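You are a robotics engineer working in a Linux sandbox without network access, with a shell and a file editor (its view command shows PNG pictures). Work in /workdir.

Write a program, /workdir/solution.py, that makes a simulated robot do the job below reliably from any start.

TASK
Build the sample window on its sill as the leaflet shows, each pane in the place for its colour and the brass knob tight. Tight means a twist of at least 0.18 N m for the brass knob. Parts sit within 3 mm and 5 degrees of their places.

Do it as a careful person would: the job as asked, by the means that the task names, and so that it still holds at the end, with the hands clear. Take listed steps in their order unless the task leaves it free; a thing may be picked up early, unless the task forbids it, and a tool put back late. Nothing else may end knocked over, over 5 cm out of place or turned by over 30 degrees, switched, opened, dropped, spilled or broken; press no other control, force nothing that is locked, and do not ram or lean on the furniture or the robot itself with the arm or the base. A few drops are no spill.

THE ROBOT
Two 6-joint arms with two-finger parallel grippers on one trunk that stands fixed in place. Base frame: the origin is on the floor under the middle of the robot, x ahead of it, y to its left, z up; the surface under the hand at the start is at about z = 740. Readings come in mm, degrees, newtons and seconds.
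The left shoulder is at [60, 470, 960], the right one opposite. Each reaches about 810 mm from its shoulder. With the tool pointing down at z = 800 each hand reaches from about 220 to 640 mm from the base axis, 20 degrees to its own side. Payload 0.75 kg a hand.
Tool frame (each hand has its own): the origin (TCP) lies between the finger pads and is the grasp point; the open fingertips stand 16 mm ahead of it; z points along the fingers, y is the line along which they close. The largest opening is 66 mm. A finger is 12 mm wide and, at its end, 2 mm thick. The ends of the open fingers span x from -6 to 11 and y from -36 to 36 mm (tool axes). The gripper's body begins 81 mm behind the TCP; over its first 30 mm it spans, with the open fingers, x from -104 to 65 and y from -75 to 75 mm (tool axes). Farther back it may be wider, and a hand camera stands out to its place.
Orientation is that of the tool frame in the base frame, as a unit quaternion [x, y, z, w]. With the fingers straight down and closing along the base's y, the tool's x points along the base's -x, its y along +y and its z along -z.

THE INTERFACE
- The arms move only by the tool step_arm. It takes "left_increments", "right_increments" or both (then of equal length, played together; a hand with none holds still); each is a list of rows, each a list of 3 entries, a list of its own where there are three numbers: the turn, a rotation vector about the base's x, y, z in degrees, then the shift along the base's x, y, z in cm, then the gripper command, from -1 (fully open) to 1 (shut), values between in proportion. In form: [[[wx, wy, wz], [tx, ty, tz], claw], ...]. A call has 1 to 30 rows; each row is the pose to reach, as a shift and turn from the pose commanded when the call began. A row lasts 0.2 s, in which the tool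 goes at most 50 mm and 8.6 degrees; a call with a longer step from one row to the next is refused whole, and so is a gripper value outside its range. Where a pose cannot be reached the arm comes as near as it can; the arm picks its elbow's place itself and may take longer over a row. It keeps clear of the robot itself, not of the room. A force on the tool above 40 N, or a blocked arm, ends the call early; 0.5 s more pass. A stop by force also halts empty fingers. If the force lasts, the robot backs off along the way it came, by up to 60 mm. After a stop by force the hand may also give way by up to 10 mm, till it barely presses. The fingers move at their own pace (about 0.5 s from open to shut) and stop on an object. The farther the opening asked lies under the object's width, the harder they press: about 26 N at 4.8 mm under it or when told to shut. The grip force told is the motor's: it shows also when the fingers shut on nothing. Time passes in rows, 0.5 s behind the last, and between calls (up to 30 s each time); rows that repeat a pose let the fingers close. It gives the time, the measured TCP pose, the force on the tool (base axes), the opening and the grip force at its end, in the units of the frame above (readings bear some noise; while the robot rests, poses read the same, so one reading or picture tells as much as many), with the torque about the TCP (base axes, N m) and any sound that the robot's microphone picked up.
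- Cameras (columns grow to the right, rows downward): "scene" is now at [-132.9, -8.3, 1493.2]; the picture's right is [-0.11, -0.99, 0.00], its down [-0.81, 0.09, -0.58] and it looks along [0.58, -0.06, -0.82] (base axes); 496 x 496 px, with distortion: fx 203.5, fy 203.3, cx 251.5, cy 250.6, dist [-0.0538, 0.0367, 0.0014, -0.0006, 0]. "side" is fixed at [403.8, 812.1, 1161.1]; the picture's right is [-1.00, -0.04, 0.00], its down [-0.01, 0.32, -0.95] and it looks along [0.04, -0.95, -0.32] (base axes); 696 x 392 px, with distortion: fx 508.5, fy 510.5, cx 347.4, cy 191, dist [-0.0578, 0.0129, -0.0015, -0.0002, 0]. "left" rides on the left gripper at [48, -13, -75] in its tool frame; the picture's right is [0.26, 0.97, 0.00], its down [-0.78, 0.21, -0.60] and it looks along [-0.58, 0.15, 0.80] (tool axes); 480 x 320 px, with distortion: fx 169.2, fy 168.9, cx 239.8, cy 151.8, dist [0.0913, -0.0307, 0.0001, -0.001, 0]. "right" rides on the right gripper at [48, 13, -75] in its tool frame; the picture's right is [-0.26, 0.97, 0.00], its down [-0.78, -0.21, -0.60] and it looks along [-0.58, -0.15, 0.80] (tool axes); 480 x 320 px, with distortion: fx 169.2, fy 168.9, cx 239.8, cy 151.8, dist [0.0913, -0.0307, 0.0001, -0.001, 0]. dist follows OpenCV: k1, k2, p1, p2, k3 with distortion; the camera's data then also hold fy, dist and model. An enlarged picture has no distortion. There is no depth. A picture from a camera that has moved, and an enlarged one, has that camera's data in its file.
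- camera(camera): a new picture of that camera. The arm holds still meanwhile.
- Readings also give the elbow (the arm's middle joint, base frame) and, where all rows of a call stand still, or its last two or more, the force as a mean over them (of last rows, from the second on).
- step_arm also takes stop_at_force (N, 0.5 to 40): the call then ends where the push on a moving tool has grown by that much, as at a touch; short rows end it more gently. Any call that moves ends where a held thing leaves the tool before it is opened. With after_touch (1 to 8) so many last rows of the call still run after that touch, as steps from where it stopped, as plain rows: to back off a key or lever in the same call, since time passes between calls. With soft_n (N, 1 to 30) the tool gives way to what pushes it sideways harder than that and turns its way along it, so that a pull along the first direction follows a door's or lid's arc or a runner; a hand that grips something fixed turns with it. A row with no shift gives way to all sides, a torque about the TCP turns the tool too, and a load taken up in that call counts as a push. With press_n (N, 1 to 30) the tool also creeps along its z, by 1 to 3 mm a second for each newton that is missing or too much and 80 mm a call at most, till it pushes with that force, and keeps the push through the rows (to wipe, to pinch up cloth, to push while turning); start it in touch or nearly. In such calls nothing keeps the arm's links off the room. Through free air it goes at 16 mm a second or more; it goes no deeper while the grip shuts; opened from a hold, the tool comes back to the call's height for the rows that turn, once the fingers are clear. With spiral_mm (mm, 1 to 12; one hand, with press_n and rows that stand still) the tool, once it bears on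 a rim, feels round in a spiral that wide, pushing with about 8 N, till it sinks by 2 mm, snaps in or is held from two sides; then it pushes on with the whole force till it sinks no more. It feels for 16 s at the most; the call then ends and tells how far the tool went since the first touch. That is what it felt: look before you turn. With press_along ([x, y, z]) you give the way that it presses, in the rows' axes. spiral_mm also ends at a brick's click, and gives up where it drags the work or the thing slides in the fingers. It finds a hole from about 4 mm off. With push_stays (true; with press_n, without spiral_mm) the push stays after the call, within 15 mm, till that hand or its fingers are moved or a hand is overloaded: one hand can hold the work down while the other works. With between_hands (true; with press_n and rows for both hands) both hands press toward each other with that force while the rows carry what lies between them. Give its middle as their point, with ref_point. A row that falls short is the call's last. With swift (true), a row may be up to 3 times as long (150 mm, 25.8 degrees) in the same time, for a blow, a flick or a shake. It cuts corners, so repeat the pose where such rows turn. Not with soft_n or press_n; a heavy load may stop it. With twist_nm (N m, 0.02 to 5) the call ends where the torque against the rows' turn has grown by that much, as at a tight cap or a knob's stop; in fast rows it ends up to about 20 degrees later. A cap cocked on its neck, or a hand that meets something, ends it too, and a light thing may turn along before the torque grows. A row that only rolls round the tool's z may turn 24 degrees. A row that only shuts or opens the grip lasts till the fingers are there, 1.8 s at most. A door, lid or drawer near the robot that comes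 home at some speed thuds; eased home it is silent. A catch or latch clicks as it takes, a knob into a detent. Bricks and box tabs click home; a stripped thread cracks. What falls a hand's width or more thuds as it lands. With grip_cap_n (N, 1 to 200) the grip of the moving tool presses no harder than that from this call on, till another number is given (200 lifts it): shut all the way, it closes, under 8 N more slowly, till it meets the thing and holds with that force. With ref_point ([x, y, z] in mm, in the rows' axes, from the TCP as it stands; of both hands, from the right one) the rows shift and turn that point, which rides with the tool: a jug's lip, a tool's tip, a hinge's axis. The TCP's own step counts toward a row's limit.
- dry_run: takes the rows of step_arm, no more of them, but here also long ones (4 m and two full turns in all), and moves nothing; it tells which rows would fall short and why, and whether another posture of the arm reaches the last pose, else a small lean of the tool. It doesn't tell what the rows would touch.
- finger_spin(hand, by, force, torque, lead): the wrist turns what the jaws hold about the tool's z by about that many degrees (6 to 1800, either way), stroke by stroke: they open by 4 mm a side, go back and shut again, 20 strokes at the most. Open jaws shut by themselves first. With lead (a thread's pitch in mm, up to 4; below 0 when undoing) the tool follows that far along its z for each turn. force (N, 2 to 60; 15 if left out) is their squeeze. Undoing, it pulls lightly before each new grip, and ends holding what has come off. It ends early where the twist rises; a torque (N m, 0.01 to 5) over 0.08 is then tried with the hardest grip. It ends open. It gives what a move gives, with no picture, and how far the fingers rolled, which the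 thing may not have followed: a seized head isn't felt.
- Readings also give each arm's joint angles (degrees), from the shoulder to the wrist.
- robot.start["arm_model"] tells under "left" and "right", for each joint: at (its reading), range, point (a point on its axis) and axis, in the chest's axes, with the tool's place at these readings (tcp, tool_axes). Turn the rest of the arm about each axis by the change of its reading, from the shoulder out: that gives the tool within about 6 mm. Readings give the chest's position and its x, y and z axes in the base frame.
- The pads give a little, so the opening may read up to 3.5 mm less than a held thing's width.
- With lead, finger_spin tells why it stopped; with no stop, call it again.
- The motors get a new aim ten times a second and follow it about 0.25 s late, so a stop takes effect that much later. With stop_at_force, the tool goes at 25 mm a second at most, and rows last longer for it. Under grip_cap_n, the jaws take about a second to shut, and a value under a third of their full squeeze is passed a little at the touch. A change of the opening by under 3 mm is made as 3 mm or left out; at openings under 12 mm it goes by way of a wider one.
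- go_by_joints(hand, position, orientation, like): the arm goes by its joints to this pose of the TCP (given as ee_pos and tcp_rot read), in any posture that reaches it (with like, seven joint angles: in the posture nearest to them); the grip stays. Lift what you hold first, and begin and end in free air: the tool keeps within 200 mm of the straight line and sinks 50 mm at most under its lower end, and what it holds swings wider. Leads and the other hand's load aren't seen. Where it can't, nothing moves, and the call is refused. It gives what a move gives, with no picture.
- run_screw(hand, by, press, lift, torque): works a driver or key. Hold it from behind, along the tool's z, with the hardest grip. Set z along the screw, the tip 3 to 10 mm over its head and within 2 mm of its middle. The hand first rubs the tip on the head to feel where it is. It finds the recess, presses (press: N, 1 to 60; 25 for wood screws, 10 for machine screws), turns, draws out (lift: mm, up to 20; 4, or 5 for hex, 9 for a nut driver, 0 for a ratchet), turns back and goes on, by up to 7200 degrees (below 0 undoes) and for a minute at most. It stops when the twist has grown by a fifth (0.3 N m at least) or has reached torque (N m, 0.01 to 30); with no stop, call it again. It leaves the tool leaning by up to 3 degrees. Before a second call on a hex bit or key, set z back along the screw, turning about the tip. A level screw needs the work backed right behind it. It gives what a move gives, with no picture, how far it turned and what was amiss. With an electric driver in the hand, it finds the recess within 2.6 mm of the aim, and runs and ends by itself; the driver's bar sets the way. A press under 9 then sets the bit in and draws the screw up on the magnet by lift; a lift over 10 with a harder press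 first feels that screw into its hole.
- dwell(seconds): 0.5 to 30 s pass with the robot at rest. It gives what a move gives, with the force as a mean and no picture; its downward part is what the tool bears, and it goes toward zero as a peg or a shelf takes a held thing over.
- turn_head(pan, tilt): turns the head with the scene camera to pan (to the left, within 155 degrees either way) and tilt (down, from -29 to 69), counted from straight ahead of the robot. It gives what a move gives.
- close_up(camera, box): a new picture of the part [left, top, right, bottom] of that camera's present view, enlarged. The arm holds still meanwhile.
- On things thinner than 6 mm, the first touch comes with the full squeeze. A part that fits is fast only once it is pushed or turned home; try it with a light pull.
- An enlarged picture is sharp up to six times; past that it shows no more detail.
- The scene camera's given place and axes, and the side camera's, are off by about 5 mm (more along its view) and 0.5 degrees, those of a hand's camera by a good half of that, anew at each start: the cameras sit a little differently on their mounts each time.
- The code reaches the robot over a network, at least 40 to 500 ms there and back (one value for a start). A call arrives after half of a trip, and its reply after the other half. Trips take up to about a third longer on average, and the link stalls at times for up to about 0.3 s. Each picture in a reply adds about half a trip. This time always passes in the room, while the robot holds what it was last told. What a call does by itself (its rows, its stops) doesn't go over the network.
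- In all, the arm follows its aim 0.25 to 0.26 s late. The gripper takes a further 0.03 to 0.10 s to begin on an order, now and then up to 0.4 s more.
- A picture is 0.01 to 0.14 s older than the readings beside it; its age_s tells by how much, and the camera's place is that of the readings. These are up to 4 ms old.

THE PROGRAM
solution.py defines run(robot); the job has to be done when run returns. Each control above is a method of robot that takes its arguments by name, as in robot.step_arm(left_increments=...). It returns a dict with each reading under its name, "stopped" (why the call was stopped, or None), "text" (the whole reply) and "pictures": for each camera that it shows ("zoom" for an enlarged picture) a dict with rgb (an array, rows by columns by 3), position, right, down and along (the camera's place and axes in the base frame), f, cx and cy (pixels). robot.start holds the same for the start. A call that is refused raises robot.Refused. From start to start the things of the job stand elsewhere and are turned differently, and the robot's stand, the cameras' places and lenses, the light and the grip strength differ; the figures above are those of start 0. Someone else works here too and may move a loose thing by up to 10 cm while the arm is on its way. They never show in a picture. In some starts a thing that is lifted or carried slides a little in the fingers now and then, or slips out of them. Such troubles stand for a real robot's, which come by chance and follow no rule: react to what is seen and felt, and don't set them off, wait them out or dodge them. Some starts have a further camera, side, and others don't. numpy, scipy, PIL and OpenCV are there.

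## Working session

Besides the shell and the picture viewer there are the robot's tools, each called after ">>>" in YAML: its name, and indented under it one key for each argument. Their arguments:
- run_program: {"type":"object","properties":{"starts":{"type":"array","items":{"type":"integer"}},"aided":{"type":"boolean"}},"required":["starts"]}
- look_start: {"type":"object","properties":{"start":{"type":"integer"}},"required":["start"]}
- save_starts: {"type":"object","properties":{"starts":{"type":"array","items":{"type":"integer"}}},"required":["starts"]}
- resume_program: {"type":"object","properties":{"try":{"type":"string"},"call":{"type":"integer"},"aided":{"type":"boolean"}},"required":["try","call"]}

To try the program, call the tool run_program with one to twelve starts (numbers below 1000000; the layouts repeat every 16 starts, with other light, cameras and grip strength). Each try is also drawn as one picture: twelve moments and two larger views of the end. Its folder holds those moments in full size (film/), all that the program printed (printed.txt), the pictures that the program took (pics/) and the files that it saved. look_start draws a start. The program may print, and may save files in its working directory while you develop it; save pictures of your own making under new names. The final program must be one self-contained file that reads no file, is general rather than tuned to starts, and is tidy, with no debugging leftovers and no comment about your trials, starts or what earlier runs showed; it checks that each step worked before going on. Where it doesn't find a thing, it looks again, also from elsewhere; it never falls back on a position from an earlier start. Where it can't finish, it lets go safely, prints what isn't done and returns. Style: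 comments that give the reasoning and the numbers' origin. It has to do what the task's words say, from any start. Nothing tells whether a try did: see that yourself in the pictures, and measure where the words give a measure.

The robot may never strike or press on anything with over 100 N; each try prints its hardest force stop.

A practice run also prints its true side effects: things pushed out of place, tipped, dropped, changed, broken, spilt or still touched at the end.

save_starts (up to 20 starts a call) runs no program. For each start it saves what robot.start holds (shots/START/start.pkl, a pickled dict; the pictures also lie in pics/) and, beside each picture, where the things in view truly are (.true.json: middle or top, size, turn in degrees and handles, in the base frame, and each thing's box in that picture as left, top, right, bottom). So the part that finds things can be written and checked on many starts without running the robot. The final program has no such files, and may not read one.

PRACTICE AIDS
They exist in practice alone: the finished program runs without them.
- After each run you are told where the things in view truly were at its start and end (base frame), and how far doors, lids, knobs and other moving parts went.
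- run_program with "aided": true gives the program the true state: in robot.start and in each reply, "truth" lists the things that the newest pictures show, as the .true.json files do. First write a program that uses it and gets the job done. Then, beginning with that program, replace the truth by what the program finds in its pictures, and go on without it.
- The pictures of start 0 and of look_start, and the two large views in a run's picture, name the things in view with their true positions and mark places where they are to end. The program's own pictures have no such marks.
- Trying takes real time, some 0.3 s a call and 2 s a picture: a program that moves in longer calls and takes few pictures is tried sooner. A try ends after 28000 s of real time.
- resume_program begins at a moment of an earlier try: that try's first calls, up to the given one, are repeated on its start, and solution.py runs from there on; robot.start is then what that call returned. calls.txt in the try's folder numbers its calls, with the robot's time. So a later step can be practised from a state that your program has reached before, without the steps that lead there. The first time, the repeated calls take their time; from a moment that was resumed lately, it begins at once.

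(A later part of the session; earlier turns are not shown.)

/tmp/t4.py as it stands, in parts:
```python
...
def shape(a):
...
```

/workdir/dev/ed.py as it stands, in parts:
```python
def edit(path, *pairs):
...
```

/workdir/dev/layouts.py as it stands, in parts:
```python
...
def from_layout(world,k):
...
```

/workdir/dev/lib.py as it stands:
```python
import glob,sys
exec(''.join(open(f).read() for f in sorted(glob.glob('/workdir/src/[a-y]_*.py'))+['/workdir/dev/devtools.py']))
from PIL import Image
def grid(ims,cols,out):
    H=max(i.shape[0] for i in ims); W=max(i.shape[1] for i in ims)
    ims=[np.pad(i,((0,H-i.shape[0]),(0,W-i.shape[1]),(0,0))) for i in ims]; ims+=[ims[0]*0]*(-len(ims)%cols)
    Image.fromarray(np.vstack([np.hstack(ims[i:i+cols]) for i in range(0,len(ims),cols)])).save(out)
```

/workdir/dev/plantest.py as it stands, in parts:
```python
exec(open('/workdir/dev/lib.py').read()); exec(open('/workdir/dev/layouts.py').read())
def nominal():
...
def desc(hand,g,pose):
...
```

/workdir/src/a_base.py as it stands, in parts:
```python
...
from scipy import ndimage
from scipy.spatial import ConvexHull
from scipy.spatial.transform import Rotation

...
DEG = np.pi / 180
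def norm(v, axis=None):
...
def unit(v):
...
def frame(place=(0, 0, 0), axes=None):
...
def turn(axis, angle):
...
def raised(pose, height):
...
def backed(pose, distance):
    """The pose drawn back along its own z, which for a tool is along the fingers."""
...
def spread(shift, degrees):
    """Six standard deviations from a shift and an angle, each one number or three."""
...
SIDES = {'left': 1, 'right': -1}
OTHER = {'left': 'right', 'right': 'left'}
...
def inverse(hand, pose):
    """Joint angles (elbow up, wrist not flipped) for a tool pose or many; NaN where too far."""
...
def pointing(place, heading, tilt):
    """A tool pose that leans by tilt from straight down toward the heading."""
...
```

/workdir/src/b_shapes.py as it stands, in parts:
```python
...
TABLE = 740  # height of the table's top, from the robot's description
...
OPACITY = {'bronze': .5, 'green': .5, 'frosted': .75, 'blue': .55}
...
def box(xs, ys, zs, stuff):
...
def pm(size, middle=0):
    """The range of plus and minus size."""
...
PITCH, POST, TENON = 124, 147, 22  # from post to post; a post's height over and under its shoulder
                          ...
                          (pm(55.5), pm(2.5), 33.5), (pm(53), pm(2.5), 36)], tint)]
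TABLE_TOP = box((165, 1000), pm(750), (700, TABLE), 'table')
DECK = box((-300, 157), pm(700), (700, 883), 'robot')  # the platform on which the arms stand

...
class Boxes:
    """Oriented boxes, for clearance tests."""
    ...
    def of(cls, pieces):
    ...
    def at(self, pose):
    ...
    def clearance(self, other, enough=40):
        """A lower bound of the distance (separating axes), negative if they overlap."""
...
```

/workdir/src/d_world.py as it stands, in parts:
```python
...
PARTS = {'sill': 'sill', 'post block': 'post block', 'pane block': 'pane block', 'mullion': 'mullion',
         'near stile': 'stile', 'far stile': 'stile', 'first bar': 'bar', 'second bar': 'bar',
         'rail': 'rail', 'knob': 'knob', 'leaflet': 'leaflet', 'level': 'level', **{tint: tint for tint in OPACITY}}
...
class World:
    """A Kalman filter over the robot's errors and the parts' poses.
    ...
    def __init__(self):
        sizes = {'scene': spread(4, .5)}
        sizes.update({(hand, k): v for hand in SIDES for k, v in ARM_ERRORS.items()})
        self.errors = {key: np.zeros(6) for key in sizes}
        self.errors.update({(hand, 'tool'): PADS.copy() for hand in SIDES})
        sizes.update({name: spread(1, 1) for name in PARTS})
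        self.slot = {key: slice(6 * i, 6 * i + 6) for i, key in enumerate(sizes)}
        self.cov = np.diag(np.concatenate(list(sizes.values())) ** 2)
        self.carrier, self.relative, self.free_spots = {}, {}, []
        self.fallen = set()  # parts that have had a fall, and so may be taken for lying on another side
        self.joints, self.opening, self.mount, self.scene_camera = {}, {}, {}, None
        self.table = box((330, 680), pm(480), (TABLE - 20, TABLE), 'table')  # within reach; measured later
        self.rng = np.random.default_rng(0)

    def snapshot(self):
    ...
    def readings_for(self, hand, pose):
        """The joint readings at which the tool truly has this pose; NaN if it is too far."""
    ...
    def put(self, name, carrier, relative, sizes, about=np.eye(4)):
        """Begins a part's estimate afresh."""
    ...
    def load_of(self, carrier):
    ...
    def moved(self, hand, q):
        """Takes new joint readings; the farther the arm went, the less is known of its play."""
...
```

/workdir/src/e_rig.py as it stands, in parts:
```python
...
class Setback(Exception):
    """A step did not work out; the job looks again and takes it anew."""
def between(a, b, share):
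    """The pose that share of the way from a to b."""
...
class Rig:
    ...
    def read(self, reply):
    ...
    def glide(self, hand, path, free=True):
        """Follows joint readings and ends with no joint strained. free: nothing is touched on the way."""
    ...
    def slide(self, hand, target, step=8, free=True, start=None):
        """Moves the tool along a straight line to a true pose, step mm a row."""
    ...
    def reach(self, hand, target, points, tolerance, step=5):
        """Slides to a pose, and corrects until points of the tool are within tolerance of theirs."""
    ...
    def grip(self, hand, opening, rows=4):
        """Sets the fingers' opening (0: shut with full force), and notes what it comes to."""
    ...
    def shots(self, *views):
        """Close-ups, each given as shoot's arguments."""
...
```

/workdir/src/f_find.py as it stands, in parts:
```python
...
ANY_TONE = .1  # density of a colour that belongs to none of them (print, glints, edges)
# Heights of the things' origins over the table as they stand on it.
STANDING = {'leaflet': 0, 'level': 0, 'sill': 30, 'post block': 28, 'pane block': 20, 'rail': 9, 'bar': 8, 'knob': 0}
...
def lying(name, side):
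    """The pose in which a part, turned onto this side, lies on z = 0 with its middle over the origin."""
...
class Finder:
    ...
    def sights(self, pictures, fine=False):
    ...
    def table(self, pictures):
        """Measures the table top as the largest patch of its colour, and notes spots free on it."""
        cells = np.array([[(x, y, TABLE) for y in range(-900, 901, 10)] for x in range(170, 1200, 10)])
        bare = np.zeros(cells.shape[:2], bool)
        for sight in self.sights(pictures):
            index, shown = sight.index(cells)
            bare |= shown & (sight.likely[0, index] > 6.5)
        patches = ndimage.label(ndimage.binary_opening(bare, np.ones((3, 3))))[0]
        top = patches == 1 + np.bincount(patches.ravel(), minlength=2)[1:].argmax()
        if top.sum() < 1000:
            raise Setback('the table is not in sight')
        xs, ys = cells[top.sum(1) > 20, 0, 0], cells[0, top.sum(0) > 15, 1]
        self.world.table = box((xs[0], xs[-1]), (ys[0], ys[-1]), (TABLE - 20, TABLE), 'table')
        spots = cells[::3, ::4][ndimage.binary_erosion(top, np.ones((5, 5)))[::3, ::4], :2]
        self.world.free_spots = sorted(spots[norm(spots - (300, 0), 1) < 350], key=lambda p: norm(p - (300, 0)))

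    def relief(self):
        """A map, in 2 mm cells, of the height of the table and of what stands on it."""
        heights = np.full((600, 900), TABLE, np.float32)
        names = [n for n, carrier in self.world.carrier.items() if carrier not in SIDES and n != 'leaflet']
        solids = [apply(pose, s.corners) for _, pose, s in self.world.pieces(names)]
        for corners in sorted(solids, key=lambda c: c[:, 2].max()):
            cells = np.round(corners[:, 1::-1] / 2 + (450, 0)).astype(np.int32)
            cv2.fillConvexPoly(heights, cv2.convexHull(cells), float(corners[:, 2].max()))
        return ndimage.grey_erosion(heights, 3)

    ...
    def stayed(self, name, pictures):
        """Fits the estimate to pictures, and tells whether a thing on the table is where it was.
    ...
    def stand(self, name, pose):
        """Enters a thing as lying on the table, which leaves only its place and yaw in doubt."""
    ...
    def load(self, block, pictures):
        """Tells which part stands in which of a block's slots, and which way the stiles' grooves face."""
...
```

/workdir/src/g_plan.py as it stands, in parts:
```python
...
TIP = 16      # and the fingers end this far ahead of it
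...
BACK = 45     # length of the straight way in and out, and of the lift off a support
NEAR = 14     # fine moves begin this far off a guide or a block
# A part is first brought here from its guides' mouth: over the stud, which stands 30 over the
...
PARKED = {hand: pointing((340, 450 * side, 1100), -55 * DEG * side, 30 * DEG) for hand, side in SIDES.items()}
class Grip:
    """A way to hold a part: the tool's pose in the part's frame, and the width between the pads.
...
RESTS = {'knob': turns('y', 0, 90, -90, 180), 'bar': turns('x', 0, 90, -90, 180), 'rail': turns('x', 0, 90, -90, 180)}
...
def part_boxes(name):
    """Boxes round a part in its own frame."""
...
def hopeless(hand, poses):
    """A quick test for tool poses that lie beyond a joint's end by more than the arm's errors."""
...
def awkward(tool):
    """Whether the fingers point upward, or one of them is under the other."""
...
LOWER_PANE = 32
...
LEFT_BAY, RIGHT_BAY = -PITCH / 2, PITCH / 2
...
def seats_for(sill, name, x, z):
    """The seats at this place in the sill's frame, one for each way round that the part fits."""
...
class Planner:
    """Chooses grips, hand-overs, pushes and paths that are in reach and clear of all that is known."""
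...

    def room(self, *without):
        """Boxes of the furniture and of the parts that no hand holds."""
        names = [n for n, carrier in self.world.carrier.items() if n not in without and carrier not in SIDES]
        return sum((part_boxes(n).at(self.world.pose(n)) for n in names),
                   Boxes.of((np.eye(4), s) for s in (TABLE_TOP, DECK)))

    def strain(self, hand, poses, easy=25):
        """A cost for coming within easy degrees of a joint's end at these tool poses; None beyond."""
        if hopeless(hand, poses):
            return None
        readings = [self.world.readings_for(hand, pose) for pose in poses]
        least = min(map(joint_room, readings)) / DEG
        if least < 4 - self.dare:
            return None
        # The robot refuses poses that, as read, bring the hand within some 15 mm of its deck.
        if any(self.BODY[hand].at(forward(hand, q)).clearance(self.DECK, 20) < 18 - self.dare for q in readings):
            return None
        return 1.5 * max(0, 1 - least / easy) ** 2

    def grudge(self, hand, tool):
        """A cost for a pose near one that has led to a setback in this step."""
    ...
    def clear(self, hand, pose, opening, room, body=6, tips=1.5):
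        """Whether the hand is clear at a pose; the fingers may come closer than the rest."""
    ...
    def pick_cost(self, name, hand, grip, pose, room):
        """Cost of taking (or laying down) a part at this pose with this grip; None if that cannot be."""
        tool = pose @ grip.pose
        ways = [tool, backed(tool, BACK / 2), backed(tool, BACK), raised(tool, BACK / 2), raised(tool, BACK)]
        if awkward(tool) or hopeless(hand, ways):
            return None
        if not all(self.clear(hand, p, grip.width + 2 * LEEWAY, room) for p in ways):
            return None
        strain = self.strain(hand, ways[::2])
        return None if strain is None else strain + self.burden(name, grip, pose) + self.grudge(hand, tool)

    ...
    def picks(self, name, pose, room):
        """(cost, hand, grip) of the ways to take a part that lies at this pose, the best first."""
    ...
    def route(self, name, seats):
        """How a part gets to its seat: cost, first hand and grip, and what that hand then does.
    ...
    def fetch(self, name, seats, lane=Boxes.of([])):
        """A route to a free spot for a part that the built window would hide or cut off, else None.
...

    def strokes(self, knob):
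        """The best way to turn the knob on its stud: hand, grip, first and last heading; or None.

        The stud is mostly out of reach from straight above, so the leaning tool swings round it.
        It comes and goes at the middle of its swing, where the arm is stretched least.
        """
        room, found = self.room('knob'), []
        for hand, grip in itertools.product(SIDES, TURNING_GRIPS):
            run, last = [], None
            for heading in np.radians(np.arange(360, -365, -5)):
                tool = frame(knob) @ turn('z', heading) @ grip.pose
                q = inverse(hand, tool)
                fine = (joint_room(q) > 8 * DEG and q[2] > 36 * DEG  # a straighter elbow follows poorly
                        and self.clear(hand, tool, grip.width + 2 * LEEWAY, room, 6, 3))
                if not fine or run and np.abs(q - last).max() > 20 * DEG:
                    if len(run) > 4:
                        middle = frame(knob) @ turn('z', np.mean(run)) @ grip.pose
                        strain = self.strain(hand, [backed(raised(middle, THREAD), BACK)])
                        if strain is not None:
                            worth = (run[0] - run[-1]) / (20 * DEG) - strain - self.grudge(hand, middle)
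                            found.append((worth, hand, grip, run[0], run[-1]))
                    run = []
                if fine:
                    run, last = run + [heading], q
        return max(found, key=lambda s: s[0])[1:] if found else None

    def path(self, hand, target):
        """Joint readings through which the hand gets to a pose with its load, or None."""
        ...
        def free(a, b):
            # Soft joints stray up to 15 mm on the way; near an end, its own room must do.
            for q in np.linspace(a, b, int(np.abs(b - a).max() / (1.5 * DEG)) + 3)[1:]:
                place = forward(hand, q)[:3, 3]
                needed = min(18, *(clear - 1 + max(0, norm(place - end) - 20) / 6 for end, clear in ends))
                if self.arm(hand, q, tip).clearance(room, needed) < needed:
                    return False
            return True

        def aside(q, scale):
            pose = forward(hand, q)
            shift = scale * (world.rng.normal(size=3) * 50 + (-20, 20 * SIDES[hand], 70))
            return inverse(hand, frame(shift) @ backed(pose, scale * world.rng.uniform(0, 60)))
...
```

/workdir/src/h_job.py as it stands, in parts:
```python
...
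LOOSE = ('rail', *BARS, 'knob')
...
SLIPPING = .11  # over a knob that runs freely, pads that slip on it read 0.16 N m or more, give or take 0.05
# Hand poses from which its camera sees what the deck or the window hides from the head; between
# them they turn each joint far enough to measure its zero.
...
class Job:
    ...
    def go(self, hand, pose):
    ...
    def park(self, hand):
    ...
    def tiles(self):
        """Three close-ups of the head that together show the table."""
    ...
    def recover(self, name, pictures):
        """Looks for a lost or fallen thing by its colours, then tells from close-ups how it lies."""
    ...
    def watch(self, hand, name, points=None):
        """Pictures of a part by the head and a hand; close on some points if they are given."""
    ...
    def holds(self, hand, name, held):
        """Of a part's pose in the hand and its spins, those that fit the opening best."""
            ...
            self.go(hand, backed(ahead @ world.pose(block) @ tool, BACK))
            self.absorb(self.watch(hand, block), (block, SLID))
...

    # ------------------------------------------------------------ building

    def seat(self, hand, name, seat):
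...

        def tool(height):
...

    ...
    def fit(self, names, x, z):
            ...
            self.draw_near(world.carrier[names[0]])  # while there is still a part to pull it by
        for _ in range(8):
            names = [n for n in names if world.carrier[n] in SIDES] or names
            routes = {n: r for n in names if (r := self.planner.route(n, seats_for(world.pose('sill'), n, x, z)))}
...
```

View /tmp/a.png

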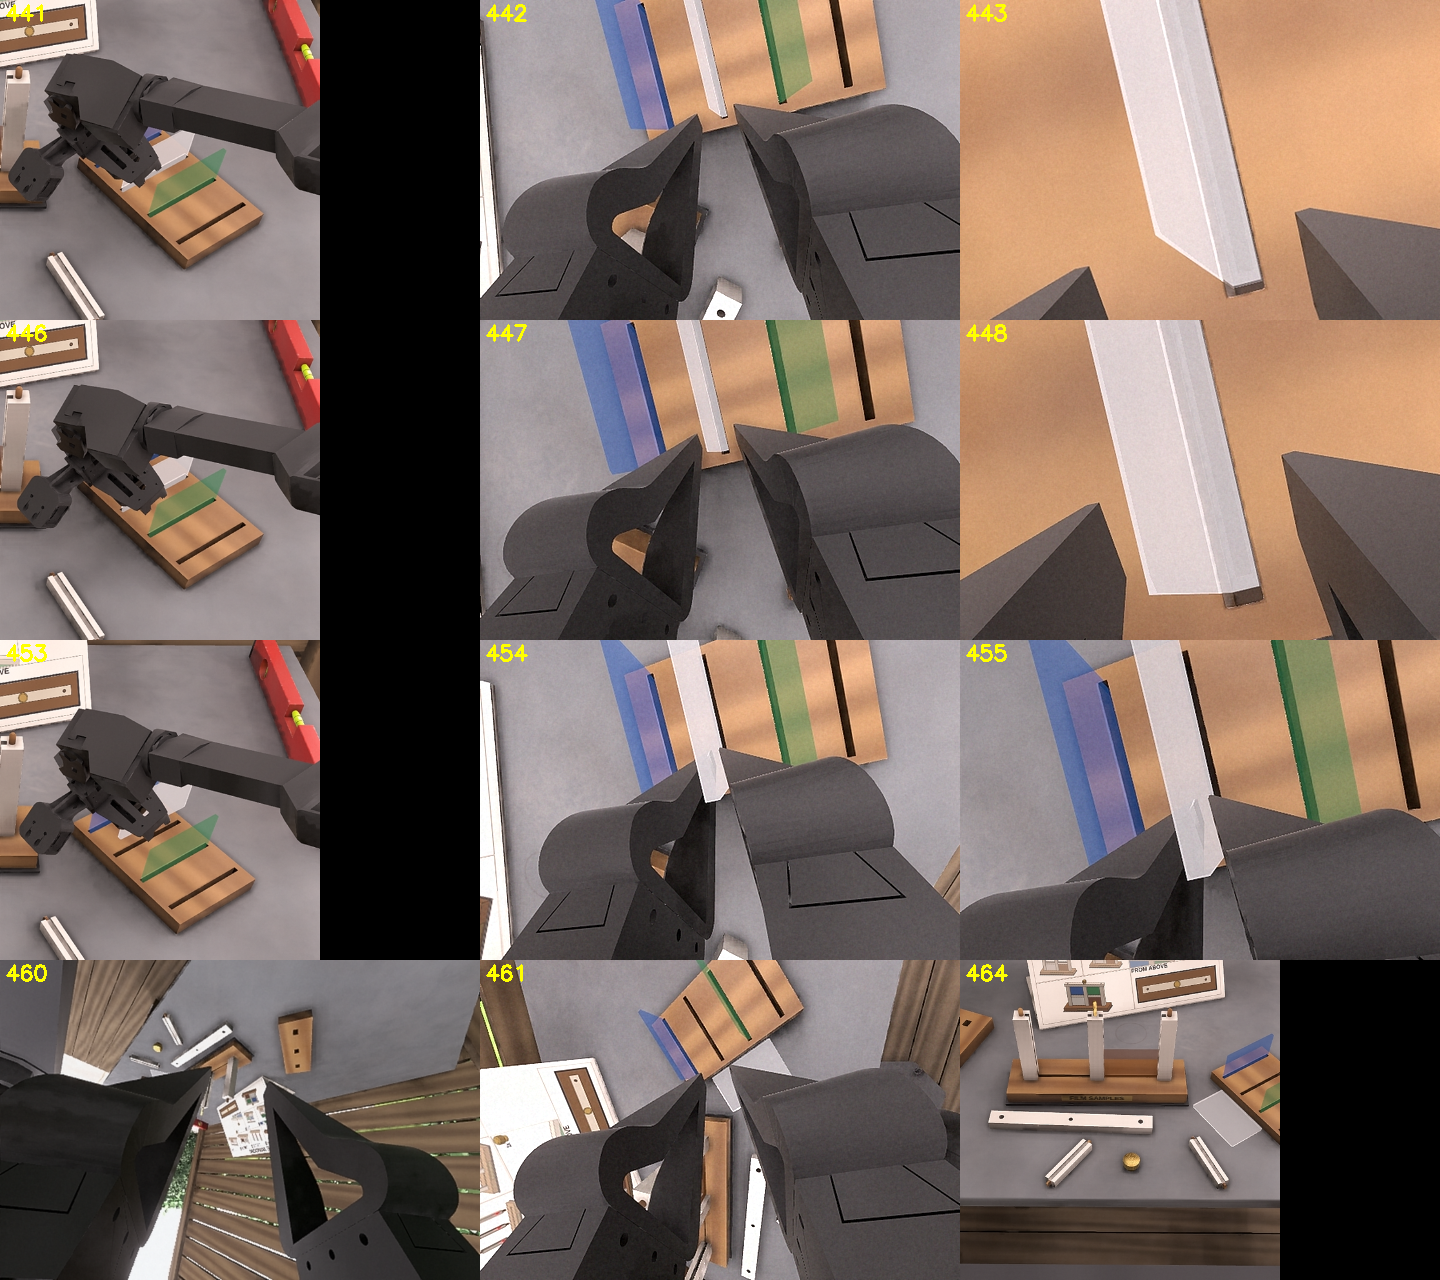

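```bash
cd /workdir; cat dev/layouts.py | cut -c1-260; cat dev/t_loop.py; ls shots/12/pics shots/6/pics; python3 - <<'E'
exec(open('dev/lib.py').read())
ims=[]
for s in (96,98,99,100,101,102,104,108):
    f=sorted(glob.glob('runs/038_start%d/film/11_*'%s))[0]
    im=np.array(Image.open(f).convert('RGB')); h,w=im.shape[:2]; print(im.shape); ims.append(cv2.resize(im[int(h*.3):int(h*.72),int(w*.1):int(w*.9)],None,fx=760/(w*.8),fy=760/(w*.8),interpolation=cv2.INTER_CUBIC))
grid(ims,2,'/tmp/a.png')
E
```

```text
# sill, post block, pane block, rail, bar, bar, knob
LAY = {
0:((525,-10),(577,264,-80),(538,-294,-88),(427,-16,-96),(359,83,-92),(336,-92,-134),(412,176)),
1:((475,-60),(419,223,-96),(529,-334,-90),(381,-78,-86),(340,367,-174),(294,-259,122),(287,2)),
2:((475,40),(476,344,-97),(443,-257,-93),(339,7,-84),(248,105,88),(247,-49,95),(307,211)),
3:((525,-60),(583,254,-60),(511,-403,-66),(418,-72,-90),(299,-149,-97),(365,-93,-94),(400,-264)),
4:((425,40),(427,298,-82),(416,-286,-89),(300,27,-93),(315,415,-7),(362,-162,180),(538,20)),
5:((525,-60),(567,198,-108),(543,-409,-123),(420,-93,-85),(386,156,-84),(346,-315,36),(359,-22)),
6:((425,90),(395,352,-72),(374,-254,-90),(311,98,-94),(229,68,78),(322,-133,23),(551,77)),
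7:((475,-110),(503,176,-73),(546,-413,-72),(361,-74,92),(282,-97,-77),(582,-158,-100),(573,4)),
8:((575,-60),(487,247,-104),(609,-345,-97),(457,-20,-94),(401,106,87),(380,-116,-102),(677,-183)),
9:((525,-110),(436,206,-103),(600,-453,-67),(410,-112,-99),(629,-88,98),(438,-549,-83),(392,-370)),
10:((425,-10),(327,303,-67),(418,-357,-83),(302,-6,-86),(581,205,-51),(272,-196,-2),(544,-69)),
11:((525,90),(406,405,-93),(585,-192.5,-80),(416,110,-98),(314,232,114),(400,-129,0),(636,255)),
12:((575,40),(661,342,-112),(591,-260,-57),(480,85,-92),(395,82,143),(397,-151,24),(393,-22)),
13:((425,40),(503,328,-93),(399,-296,-65),(312,104,94),(234,22,-116),(559,-126,40),(326,410)),
14:((425,90),(326,369,-73),(469,-211,-116),(306,116,-92),(570,310,-128),(310,-134,-87),(228,-188)),
15:((575,-10),(583,312,-74),(626,-323,-80),(464,-103,91),(387,123,-123),(402,-252,-72),(392,-44))}
def layout_poses(k):
    s,pb,nb,r,b1,b2,kn=LAY[k%16]; P={}
    P['sill']=at(*s,770,-90); P['post block']=B=at(*pb[:2],768,pb[2]); P['pane block']=N=at(*nb[:2],760,nb[2])
    P['near stile']=B@at(0,-70,0,180); P['mullion']=B; P['far stile']=B@at(0,70,0,0)
    for c,y in zip(('bronze','green','frosted','blue'),(-75,-25,25,75)): P[c]=N@at(0,y,21,0)
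    P['rail']=at(*r[:2],749,r[2]); P['first bar']=at(*b1[:2],748,b1[2]); P['second bar']=at(*b2[:2],748,b2[2]); P['knob']=at(*kn,740,0)
    return P
def from_layout(world,k):
    P=layout_poses(k); sx,sy=LAY[k%16][0]
    for n,T in P.items():
        b='post block' if n in ('near stile','mullion','far stile') else 'pane block' if n in OPACITY else None
        if b: world.put(n,b,inv(P[b])@T,spread((.6,.6,.3),(.7,.7,1)))
        else: world.put(n,None,T,spread((3,3,.4),(.15,.15,2)))
    world.put('leaflet',None,at(sx+270,sy,740,-90),spread(.01,.01)); world.put('level',None,at(sx+215,sy-570,740,-2),spread(.01,.01))
    world.free_spots=sorted([p for p in itertools.product(range(240,500,30),range(-300,301,40)) if p[0]>sx-200],key=lambda p:np.hypot(p[0]-300,p[1]))
    world.table=box((sx-250,sx+470),pm(640,sy),(720,740),'table')
import traceback
TN={'window mullion':['mullion'],'window stile':list(STILES),'glazing bar':list(BARS),'head rail':['rail'],'brass knob':['knob']}
def run(robot):
    tap = Tap(robot); TAP[0] = tap
    try:
        job = Job(tap); job.at = 0; job.attempt(job.wake); world, rig = job.world, job.rig
        lay = which_layout(robot.start['truth']); rng = np.random.default_rng(lay)
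        for name in LOOPS[lay]:
            if name not in world.carrier: continue
            x, z = next((x, z) for names, x, z in STEPS if name in names)
            def right():
                for _ in range(5):
                    route = job.planner.route(name, seats_for(world.pose('sill'), name, x, z))
                    if not route:
                        if not job.loosen_up(name): raise Setback('no route')
                        continue
                    _, hand, grip, (act, *how) = route
                    print('ROUTE', name, desc(hand, grip, world.pose(name)), act, 'up', world.pose(name)[2, :3], how[0][2, :3] if act != 'seat' else '')
                    job.park(OTHER[hand])
                    if world.carrier[name] != hand: job.take(hand, name, grip)
                    if act == 'seat': return
                    (job.hand_over if act == 'pass' else job.lay_down)(hand, name, *how)
                raise Setback('too many')
            job.attempt(right)
            hand = world.carrier[name]
            print('HELD', name, world.pose(name)[:3, 3], world.pose(name)[2, :3], [(t['centre'], t['yaw'], t.get('tilt')) for t in tap.camera(camera=hand).get('truth', []) if name in TN.get(t['name'], [])])
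            spot = max(itertools.islice(job.planner.spots(name, job.planner.room()), 400), key=lambda p: min(p[0, 3] - world.table.corners[:, 0].min(), 130) + rng.uniform(0, 5))
            for k in range(200):
                pose = frame(spot[:3, 3] + (0, 0, 45 + (name in STILES) * 60)) @ turn('z', rng.uniform(-3.14, 3.14)) @ turn('x', rng.uniform(20, 130) * DEG) @ inv(world.relative[name])
                if not awkward(pose) and job.planner.strain(hand, [pose]) is not None and job.planner.clear(hand, pose, 66, job.planner.room(), 15, 15) and job.planner.path(hand, pose):
                    job.go(hand, pose); break
            print('DROP', name, world.pose(name)[:3, 3], world.pose(name)[2, :3])
            rig.grip(hand, world.opening[hand] + 12, 5); world.forget(name)
            job.back_off(); job.survey()
            print('FOUND', name, name in world.carrier and (apply(world.pose(name), middle_of(name)), world.pose(name)[2, :3], 'heading %.0f' % (np.arctan2(*world.pose(name)[1::-1, 2]) / DEG)), [(t['centre'], t['yaw'], t.get('tilt')) for t in tap.camera(camera='scene').get('truth', []) if name in TN.get(t['name'], [])])
            if name not in world.carrier: continue
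            job.attempt(right)
            hand = world.carrier[name]
            print('RIGHTED', name, world.pose(name)[:3, 3], world.pose(name)[2, :3], [(t['centre'], t['yaw'], t.get('tilt')) for t in tap.camera(camera=hand).get('truth', []) if name in TN.get(t['name'], [])])
            if name in STILES: job.attempt(job.fit, STILES, x, z)
    except Exception: traceback.print_exc(file=__import__('sys').stdout)
    dump(tap); print('\n' * 3000)
LOOPS = {2: ['knob'] * 3, 4: ['knob'] * 3, 3: ['second bar'] * 2 + ['rail'], 5: ['rail', 'second bar']}
shots/12/pics:
000_left.json
000_left.png
000_left.true.json
000_right.json
000_right.png
000_right.true.json
000_scene.json
000_scene.png
000_scene.true.json
000_side.json
000_side.png
000_side.true.json

shots/6/pics:
000_left.json
000_left.png
000_left.true.json
000_right.json
000_right.png
000_right.true.json
000_scene.json
000_scene.png
000_scene.true.json
000_side.json
000_side.png
000_side.true.json
(400, 640, 3)
(400, 640, 3)
(400, 640, 3)
(400, 640, 3)
(400, 640, 3)
(400, 640, 3)
(400, 640, 3)
(400, 640, 3)
```

View /tmp/a.png

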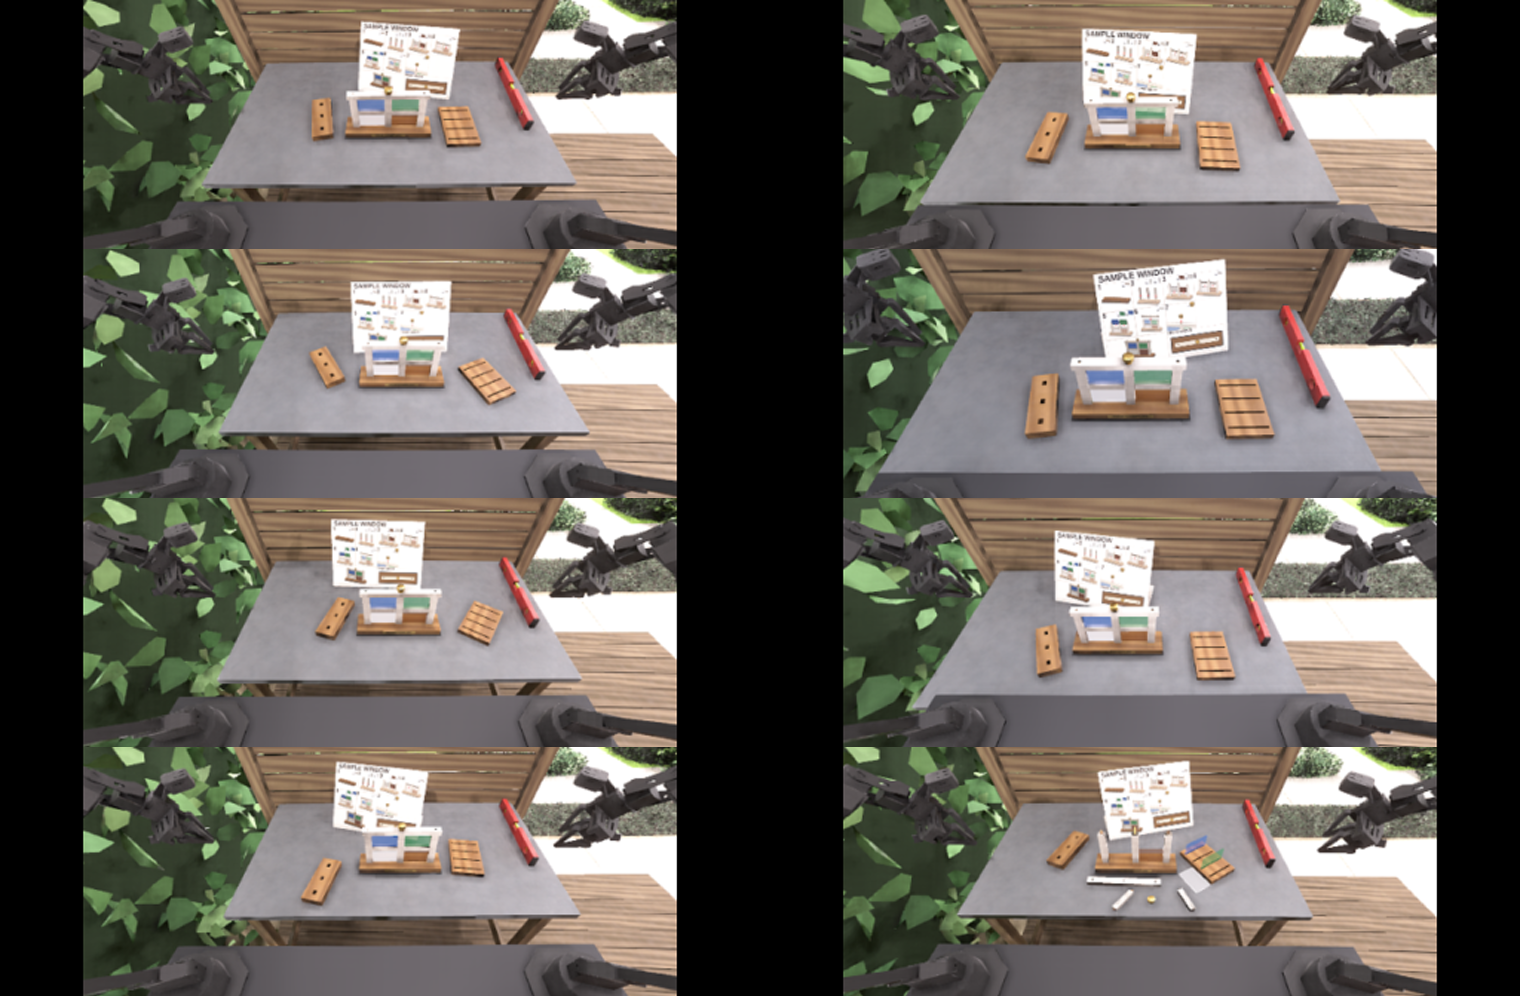

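View /workdir/start0/pics/000_side.png

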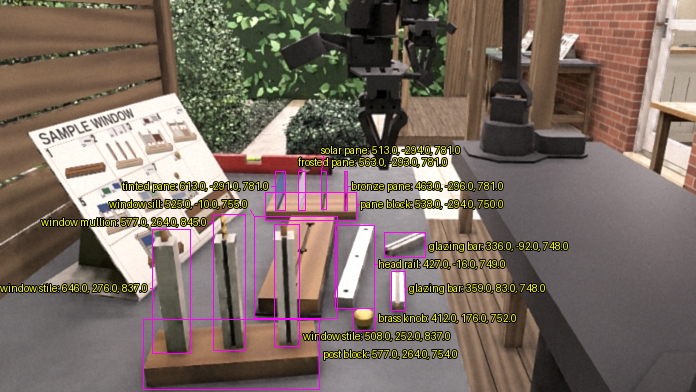

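```bash
cd /workdir; cp -r src dev/src_038; cat > /tmp/e4.py <<'E'
exec(open('dev/ed.py').read())
edit('a_base.py',("from scipy.spatial import ConvexHull\n","from scipy.sparse import csgraph\nfrom scipy.spatial import ConvexHull, KDTree\n"))
edit('b_shapes.py',("TABLE_TOP = box((165, 1000), pm(750), (700, TABLE), 'table')\n","TABLE_TOP = box((165, 1000), pm(750), (700, TABLE), 'table')  # all the room that it may take up\n"))
edit('d_world.py',("""# within reach; measured later
""","""# within reach; measured later
        self.brink = None  # y of the table's right edge, once it is measured closely
"""))
edit('f_find.py',("""    def relief(self):
""","""    def brink(self, pictures):
        \"\"\"Measures to a millimetre where the table's colour ends on the right, near its front corner.\"\"\"
        low, high = self.world.table.corners.min(0), self.world.table.corners.max(0)
        cells = np.array([[(low[0] + x, low[1] + y, TABLE) for x in range(40, 200, 4)] for y in range(40, -41, -1)])
        votes = np.zeros(len(cells))
        for sight in self.sights(pictures, True):
            index, shown = sight.index(cells)
            votes += (shown * np.sign(sight.likely[0, index] - BARE)).sum(1)
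        last = np.cumsum(votes).argmax()
        print('   brink', cells[last, 0, 1], votes.astype(int)[max(0, last - 6):last + 7], votes[:last].mean(), votes[last:].mean())  # dbg
        if not 5 < last < len(cells) - 5:
            raise Setback("the table's edge is not in sight")
        self.world.brink = cells[last, 0, 1]
        self.world.table = box((low[0], high[0]), (self.world.brink, high[1]), (low[2], TABLE), 'table')

    def relief(self):
"""),
("(sight.likely[0, index] > 6.5)","(sight.likely[0, index] > BARE)"),
("""# Heights of the things' origins""","""BARE = 6.5     # log odds for the table of a colour within 2.5 of its spreads
# Heights of the things' origins"""))
edit('g_plan.py',
(("    def room(self, *without):","    def strain("),'''    def things(self, names):
        return sum((part_boxes(name).at(self.world.pose(name)) for name in names), Boxes.of([]))

    def room(self, *without):
        """Boxes of the furniture and of the parts that no hand holds."""
        names = [n for n, carrier in self.world.carrier.items() if n not in without and carrier not in SIDES]
        shift = 0 if self.world.brink is None else self.world.brink - 2 + TABLE_TOP.half[1]
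        return Boxes.of([(frame((0, shift, 0)), TABLE_TOP)]) + self.DECK + self.things(names)

'''),
("""        if awkward(tool) or hopeless(hand, ways):
            return None
        if not all(""","""        flat_pane = name in OPACITY and abs(pose[2, 1]) > .99  # there is no other way to take that
        if awkward(tool) and not flat_pane or hopeless(hand, ways):
            return None
        if not all("""),
("""    def strokes(self, knob):
""",'''    def track(self, name):
        """Poses through which a fallen pane slides to where it juts over the table's right edge; or None.

        It is wider than the fingers open, so only there can it be taken. The track keeps 25 mm from
        other things where it can, and rather crosses loose parts than fixed ones.
        """
        world, here = self.world, self.world.pose(name)
        level = Rotation.align_vectors((0, 0, np.sign(here[2, 1])), here[:3, 1])[0].as_matrix()
        flat = lying(name, frame(axes=level @ here[:3, :3]))
        front, room = world.table.corners[:, 0].min(), self.room(name)
        places = [(x, y) for x in np.arange(front + 30, 700, 15) for y in np.arange(world.brink + 30, 450, 15)]
        places = np.array([here[:2, 3]] + places)
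        prism, costs = Boxes.of([(flat, box(pm(55.5), pm(60), pm(36), 'white'))]), 1 + (places[:, 0] < 250)
        loose = [n for n in world.load_of(None) if PARTS[n] in RESTS]
        for names, weight in (set(world.load_of(None)) - {name, *loose}, 1), (loose, .15):
            things = self.things(names)
            gaps = np.array([prism.at(frame((*place, TABLE))).clearance(things, 25) for place in places])
            costs = costs + weight * (((25 - gaps) / 10) ** 2 + 30 * (gaps < 0))
        steps = KDTree(places).sparse_distance_matrix(KDTree(places), 22, output_type='coo_matrix')
        totals, before = csgraph.dijkstra(steps.multiply(costs), indices=0, return_predecessors=True)
        for k in sorted(np.flatnonzero(places[:, 1] == places[1, 1]), key=lambda k: totals[k])[:12]:
            # Its middle stays 12 mm or more on the table, and it juts 4 mm farther than the fingers need.
            for inset in 30, 24, 18, 12:
                end = places[k, 0], world.brink + inset
                if self.picks(name, frame((end[0], end[1] + 4, TABLE)) @ flat, room):
                    track = [end]
                    while (k := before[k]) > 0:
                        track.append(places[k])
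                    return [frame((*place, TABLE)) @ flat for place in [places[0]] + track[::-1]]
        return None

    def press(self, name, track):
        """Hand and tool poses with which fingertips that bear on a pane draw it farthest along its track."""
        here, room, found = self.world.pose(name), self.room(name), []
        top = here[:3, 1] * np.sign(here[2, 1])
        # They bear on the side that stays on the table; on a leaning pane low down, and not for long.
        aside = unit(top * (1, 1, 0)) * 18 if top[2] < .99 else np.array([0, 14, 0])
        tip = here[:3, 3] + aside + (0, 0, (2.5 - top @ aside) / top[2])
        shifts = [(pose - track[0])[:3, 3] for pose in track[:4 if tip[2] > TABLE + 8 else 16]]
        for hand, tilt, way, roll in itertools.product(SIDES, (0, 15, 30, 45), range(0, 360, 30), (0, np.pi)):
            corner = tip + (0, 0, 5 * np.sin(tilt * DEG))  # a tip is 10 mm wide
            tool = backed(pointing(corner, way * DEG, tilt * DEG) @ turn('z', roll), TIP)
            tools, worst = [], 0
            for pose in (frame(shift) @ tool for shift in shifts):
                strain = self.strain(hand, [pose, raised(pose, BACK)], 35)
                if strain is None or not all(self.clear(hand, raised(pose, h), SPLAY, room, 10) for h in (0, BACK)):
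                    break
                tools, worst = tools + [pose], max(worst, strain)
            if len(tools) > 1:
                found.append((len(tools) / len(shifts) - worst / 3 - tilt / 150 - self.grudge(hand, tool), hand, tools))
        return max(found, key=lambda f: f[0])[1:] if found else None

    def strokes(self, knob):
'''),
("""NEAR = 14 ""","""SPLAY = 16    # opening of fingers whose tips bear on a flat pane
NEAR = 14 """))
edit('h_job.py',
("""    # ------------------------------------------------------------ building
""",'''    def drag(self, name):
        """Slides a fallen pane a stretch toward the table's edge. False if there is no way on."""
        rig, world = self.rig, self.world
        if world.brink is None:
            self.park('right')
            self.finder.brink(rig.shots(('scene', world.table.corners.min(0) + (120, 0, 20), 90)))
        track = self.planner.track(name)
        if track is None or norm((track[-1] - track[0])[:2, 3]) < 3:
            return False
        lane = sum((part_boxes(name).at(raised(pose, 5)) for pose in track[2:]), Boxes.of([]))
        for part in LOOSE:
            if world.carrier.get(part, 'lost') is None and self.planner.things([part]).clearance(lane) < 0:
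                self.fetch(part, lane)
        plan = self.planner.press(name, track)
        print('drag', name, np.array([p[:2, 3] for p in track[::3] + track[-1:]]).astype(int).tolist(), plan and (desc(plan[0], Grip(plan[1][0], 0), np.eye(4)), len(plan[1]), len(track)))  # dbg
        if plan is None:
            return False
        hand, tools = plan
        self.park(OTHER[hand])
        rig.grip(hand, SPLAY, 3)
        self.go(hand, raised(tools[0], BACK))
        if not self.finder.stayed(name, self.watch(hand, name)):
            raise Setback(f'the {name} is not where it was')
        rig.reach(hand, raised(tools[0], 6), [(0, 0, TIP)], 3)
        rig.slide(hand, raised(tools[0], -PRESS), 2, False)
        start = world.pose(hand)
        print('   pressed', (start - tools[0])[:3, 3], rig.reply[hand + '_contact_force'])  # dbg
        rig.glide(hand, [world.readings_for(hand, raised(between(a, b, share), -PRESS))
                         for a, b in zip(tools, tools[1:]) for share in (.25, .5, .75, 1)], False)
        shift = (world.pose(hand) - start)[:3, 3] * (1, 1, 0)
        print('   dragged', shift, (world.pose(hand) - tools[-1])[:3, 3], rig.reply[hand + '_contact_force'])  # dbg
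        rig.slide(hand, raised(world.pose(hand), BACK), 5, False)
        self.finder.stand(name, frame(shift) @ track[0])
        self.recover(name, self.watch(hand, name) + self.tiles())
        if name not in world.carrier:
            raise Setback(f'the {name} is not to be found')
        print('   now', (world.pose(name) - frame(shift) @ track[0])[:3, 3], world.pose(name)[:3, 3], world.pose(name)[:3, 0], world.pose(name)[2, 1])  # dbg
        if 'after_drag' in globals(): after_drag(self, name)  # dbg
        if norm((world.pose(name) - track[0])[:2, 3]) < norm(shift) / 2:
            self.planner.tried.append((hand, tools[0]))
            raise Setback(f'the {name} does not slide')
        return True

    # ------------------------------------------------------------ building
'''),
("""        for _ in range(8):
            names = [n for""","""        for _ in range(16):
            names = [n for"""),
("""            return True
        self.planner.dare += 2
""","""            return True
        if name in OPACITY and carrier is None and self.drag(name):
            return True
        self.planner.dare += 2
"""),
("""# Hand poses from which""","""PRESS = 5       # aimed this far under a pane's face, the soft arm bears on it with some 5 N
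# Hand poses from which"""))
E
python3 /tmp/e4.py; cat > dev/dragtest.py <<'E'
exec(open('/workdir/dev/lib.py').read()); exec(open('/workdir/dev/layouts.py').read()); exec(open('/workdir/dev/plantest.py').read().split('\n')[1]) if 0 else None
def setup(k):
    w=World(); from_layout(w,k)
    st=pickle.load(open('/workdir/runs/037_start81/state_01.pkl','rb'))['world']; w.mount=st['mount']; w.scene_camera=st['scene_camera']
    for h in SIDES: w.moved(h,inverse(h,PARKED[h])); w.opening[h]=66
    S=w.pose('sill')
    for n,x in (('mullion',0),('near stile',-PITCH),('far stile',PITCH)): w.put(n,'sill',seats_for(S,n,x,0)[0].relative,spread(1,1))
    w.brink=w.table.corners[:,1].min(); return w
rng=np.random.default_rng(int(sys.argv[1]))
for k in map(int,sys.argv[2:]):
    w=setup(k); P=Planner(w); name='frosted'
    a,b=w.pose(name)[:2,3],w.pose('sill')[:2,3]
    for _ in range(999):
        p=a+(b-a)*rng.uniform(0,1.1)+rng.normal(size=2)*60+(-40,0); pose=frame((*p,TABLE))@lying(name,turn('z',rng.uniform(0,3.14))@turn('x',np.pi/2))
        if part_boxes(name).at(raised(pose,2)).clearance(P.room(name),1)>=1 and p[0]>w.table.corners[:,0].min()+20: break
    w.put(name,None,pose,spread(1,1)); w.fallen.add(name); print('layout',k,'pane at',p, 'edge',w.brink)
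    for it in range(8):
        t=time.time(); r=P.route(name,seats_for(w.pose('sill'),name,LEFT_BAY,LOWER_PANE))
        if r: print('  route',desc(r[1],r[2],w.pose(name)),r[3][0],'%.1f'%r[0],'path',P.path(r[1],backed(w.pose(name)@r[2].pose,BACK)) is not None,'%.0fs'%(time.time()-t)); break
        tr=P.track(name); t1=time.time()
        if not tr: print('  NO TRACK'); break
        lane=sum((part_boxes(name).at(raised(q,5)) for q in tr[2:]),Boxes.of([]))
        pl=P.press(name,tr); print('  track',np.array([q[:2,3] for q in tr[::5]+tr[-1:]]).astype(int).tolist(),{n:int(c) for n in w.load_of(None) if n!=name and (c:=P.things([n]).clearance(lane))<0},pl and (desc(pl[0],Grip(pl[1][0],0),np.eye(4)),len(pl[1]),len(tr),P.path(pl[0],raised(pl[1][0],BACK)) is not None),'%.0fs %.0fs'%(t1-t,time.time()-t1))
        if not pl: break
        w.relative[name]=tr[len(pl[1])-1]
        if len(pl[1])==len(tr): w.moved(pl[0],w.readings_for(pl[0],raised(pl[1][-1],BACK)))
E
(timeout 300 python3 dev/dragtest.py 1 12 6 9 > /tmp/o1.txt 2>&1 &); timeout 300 python3 dev/dragtest.py 2 0 4 11; cat /tmp/o1.txt
```

```text
layout 0 pane at [ 387.52 -197.48] edge -650.0
  track [[387, -197], [335, -245], [335, -320], [335, -395], [335, -470], [335, -545], [335, -626], [335, -626]] {} ('R w0 at(388,753) tilt 0 az -150 cam', 16, 31, True) 1s 3s
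  track [[335, -395], [335, -470], [335, -545], [335, -626], [335, -626]] {} ('R w0 at(337,754) tilt 15 az 150 camup', 16, 16, True) 1s 3s
  route R w5 at(-42,-28) tilt 90 az 38 cam pass 14.1 path True 2s
layout 4 pane at [ 437.62 -401.54] edge -600.0
  NO TRACK
layout 11 pane at [627.79  10.65] edge -550.0
  track [[627, 10], [560, 5], [485, 5], [410, -10], [395, -85], [395, -160], [395, -235], [395, -310], [395, -385], [395, -460], [395, -520]] {} None 1s 0s
```

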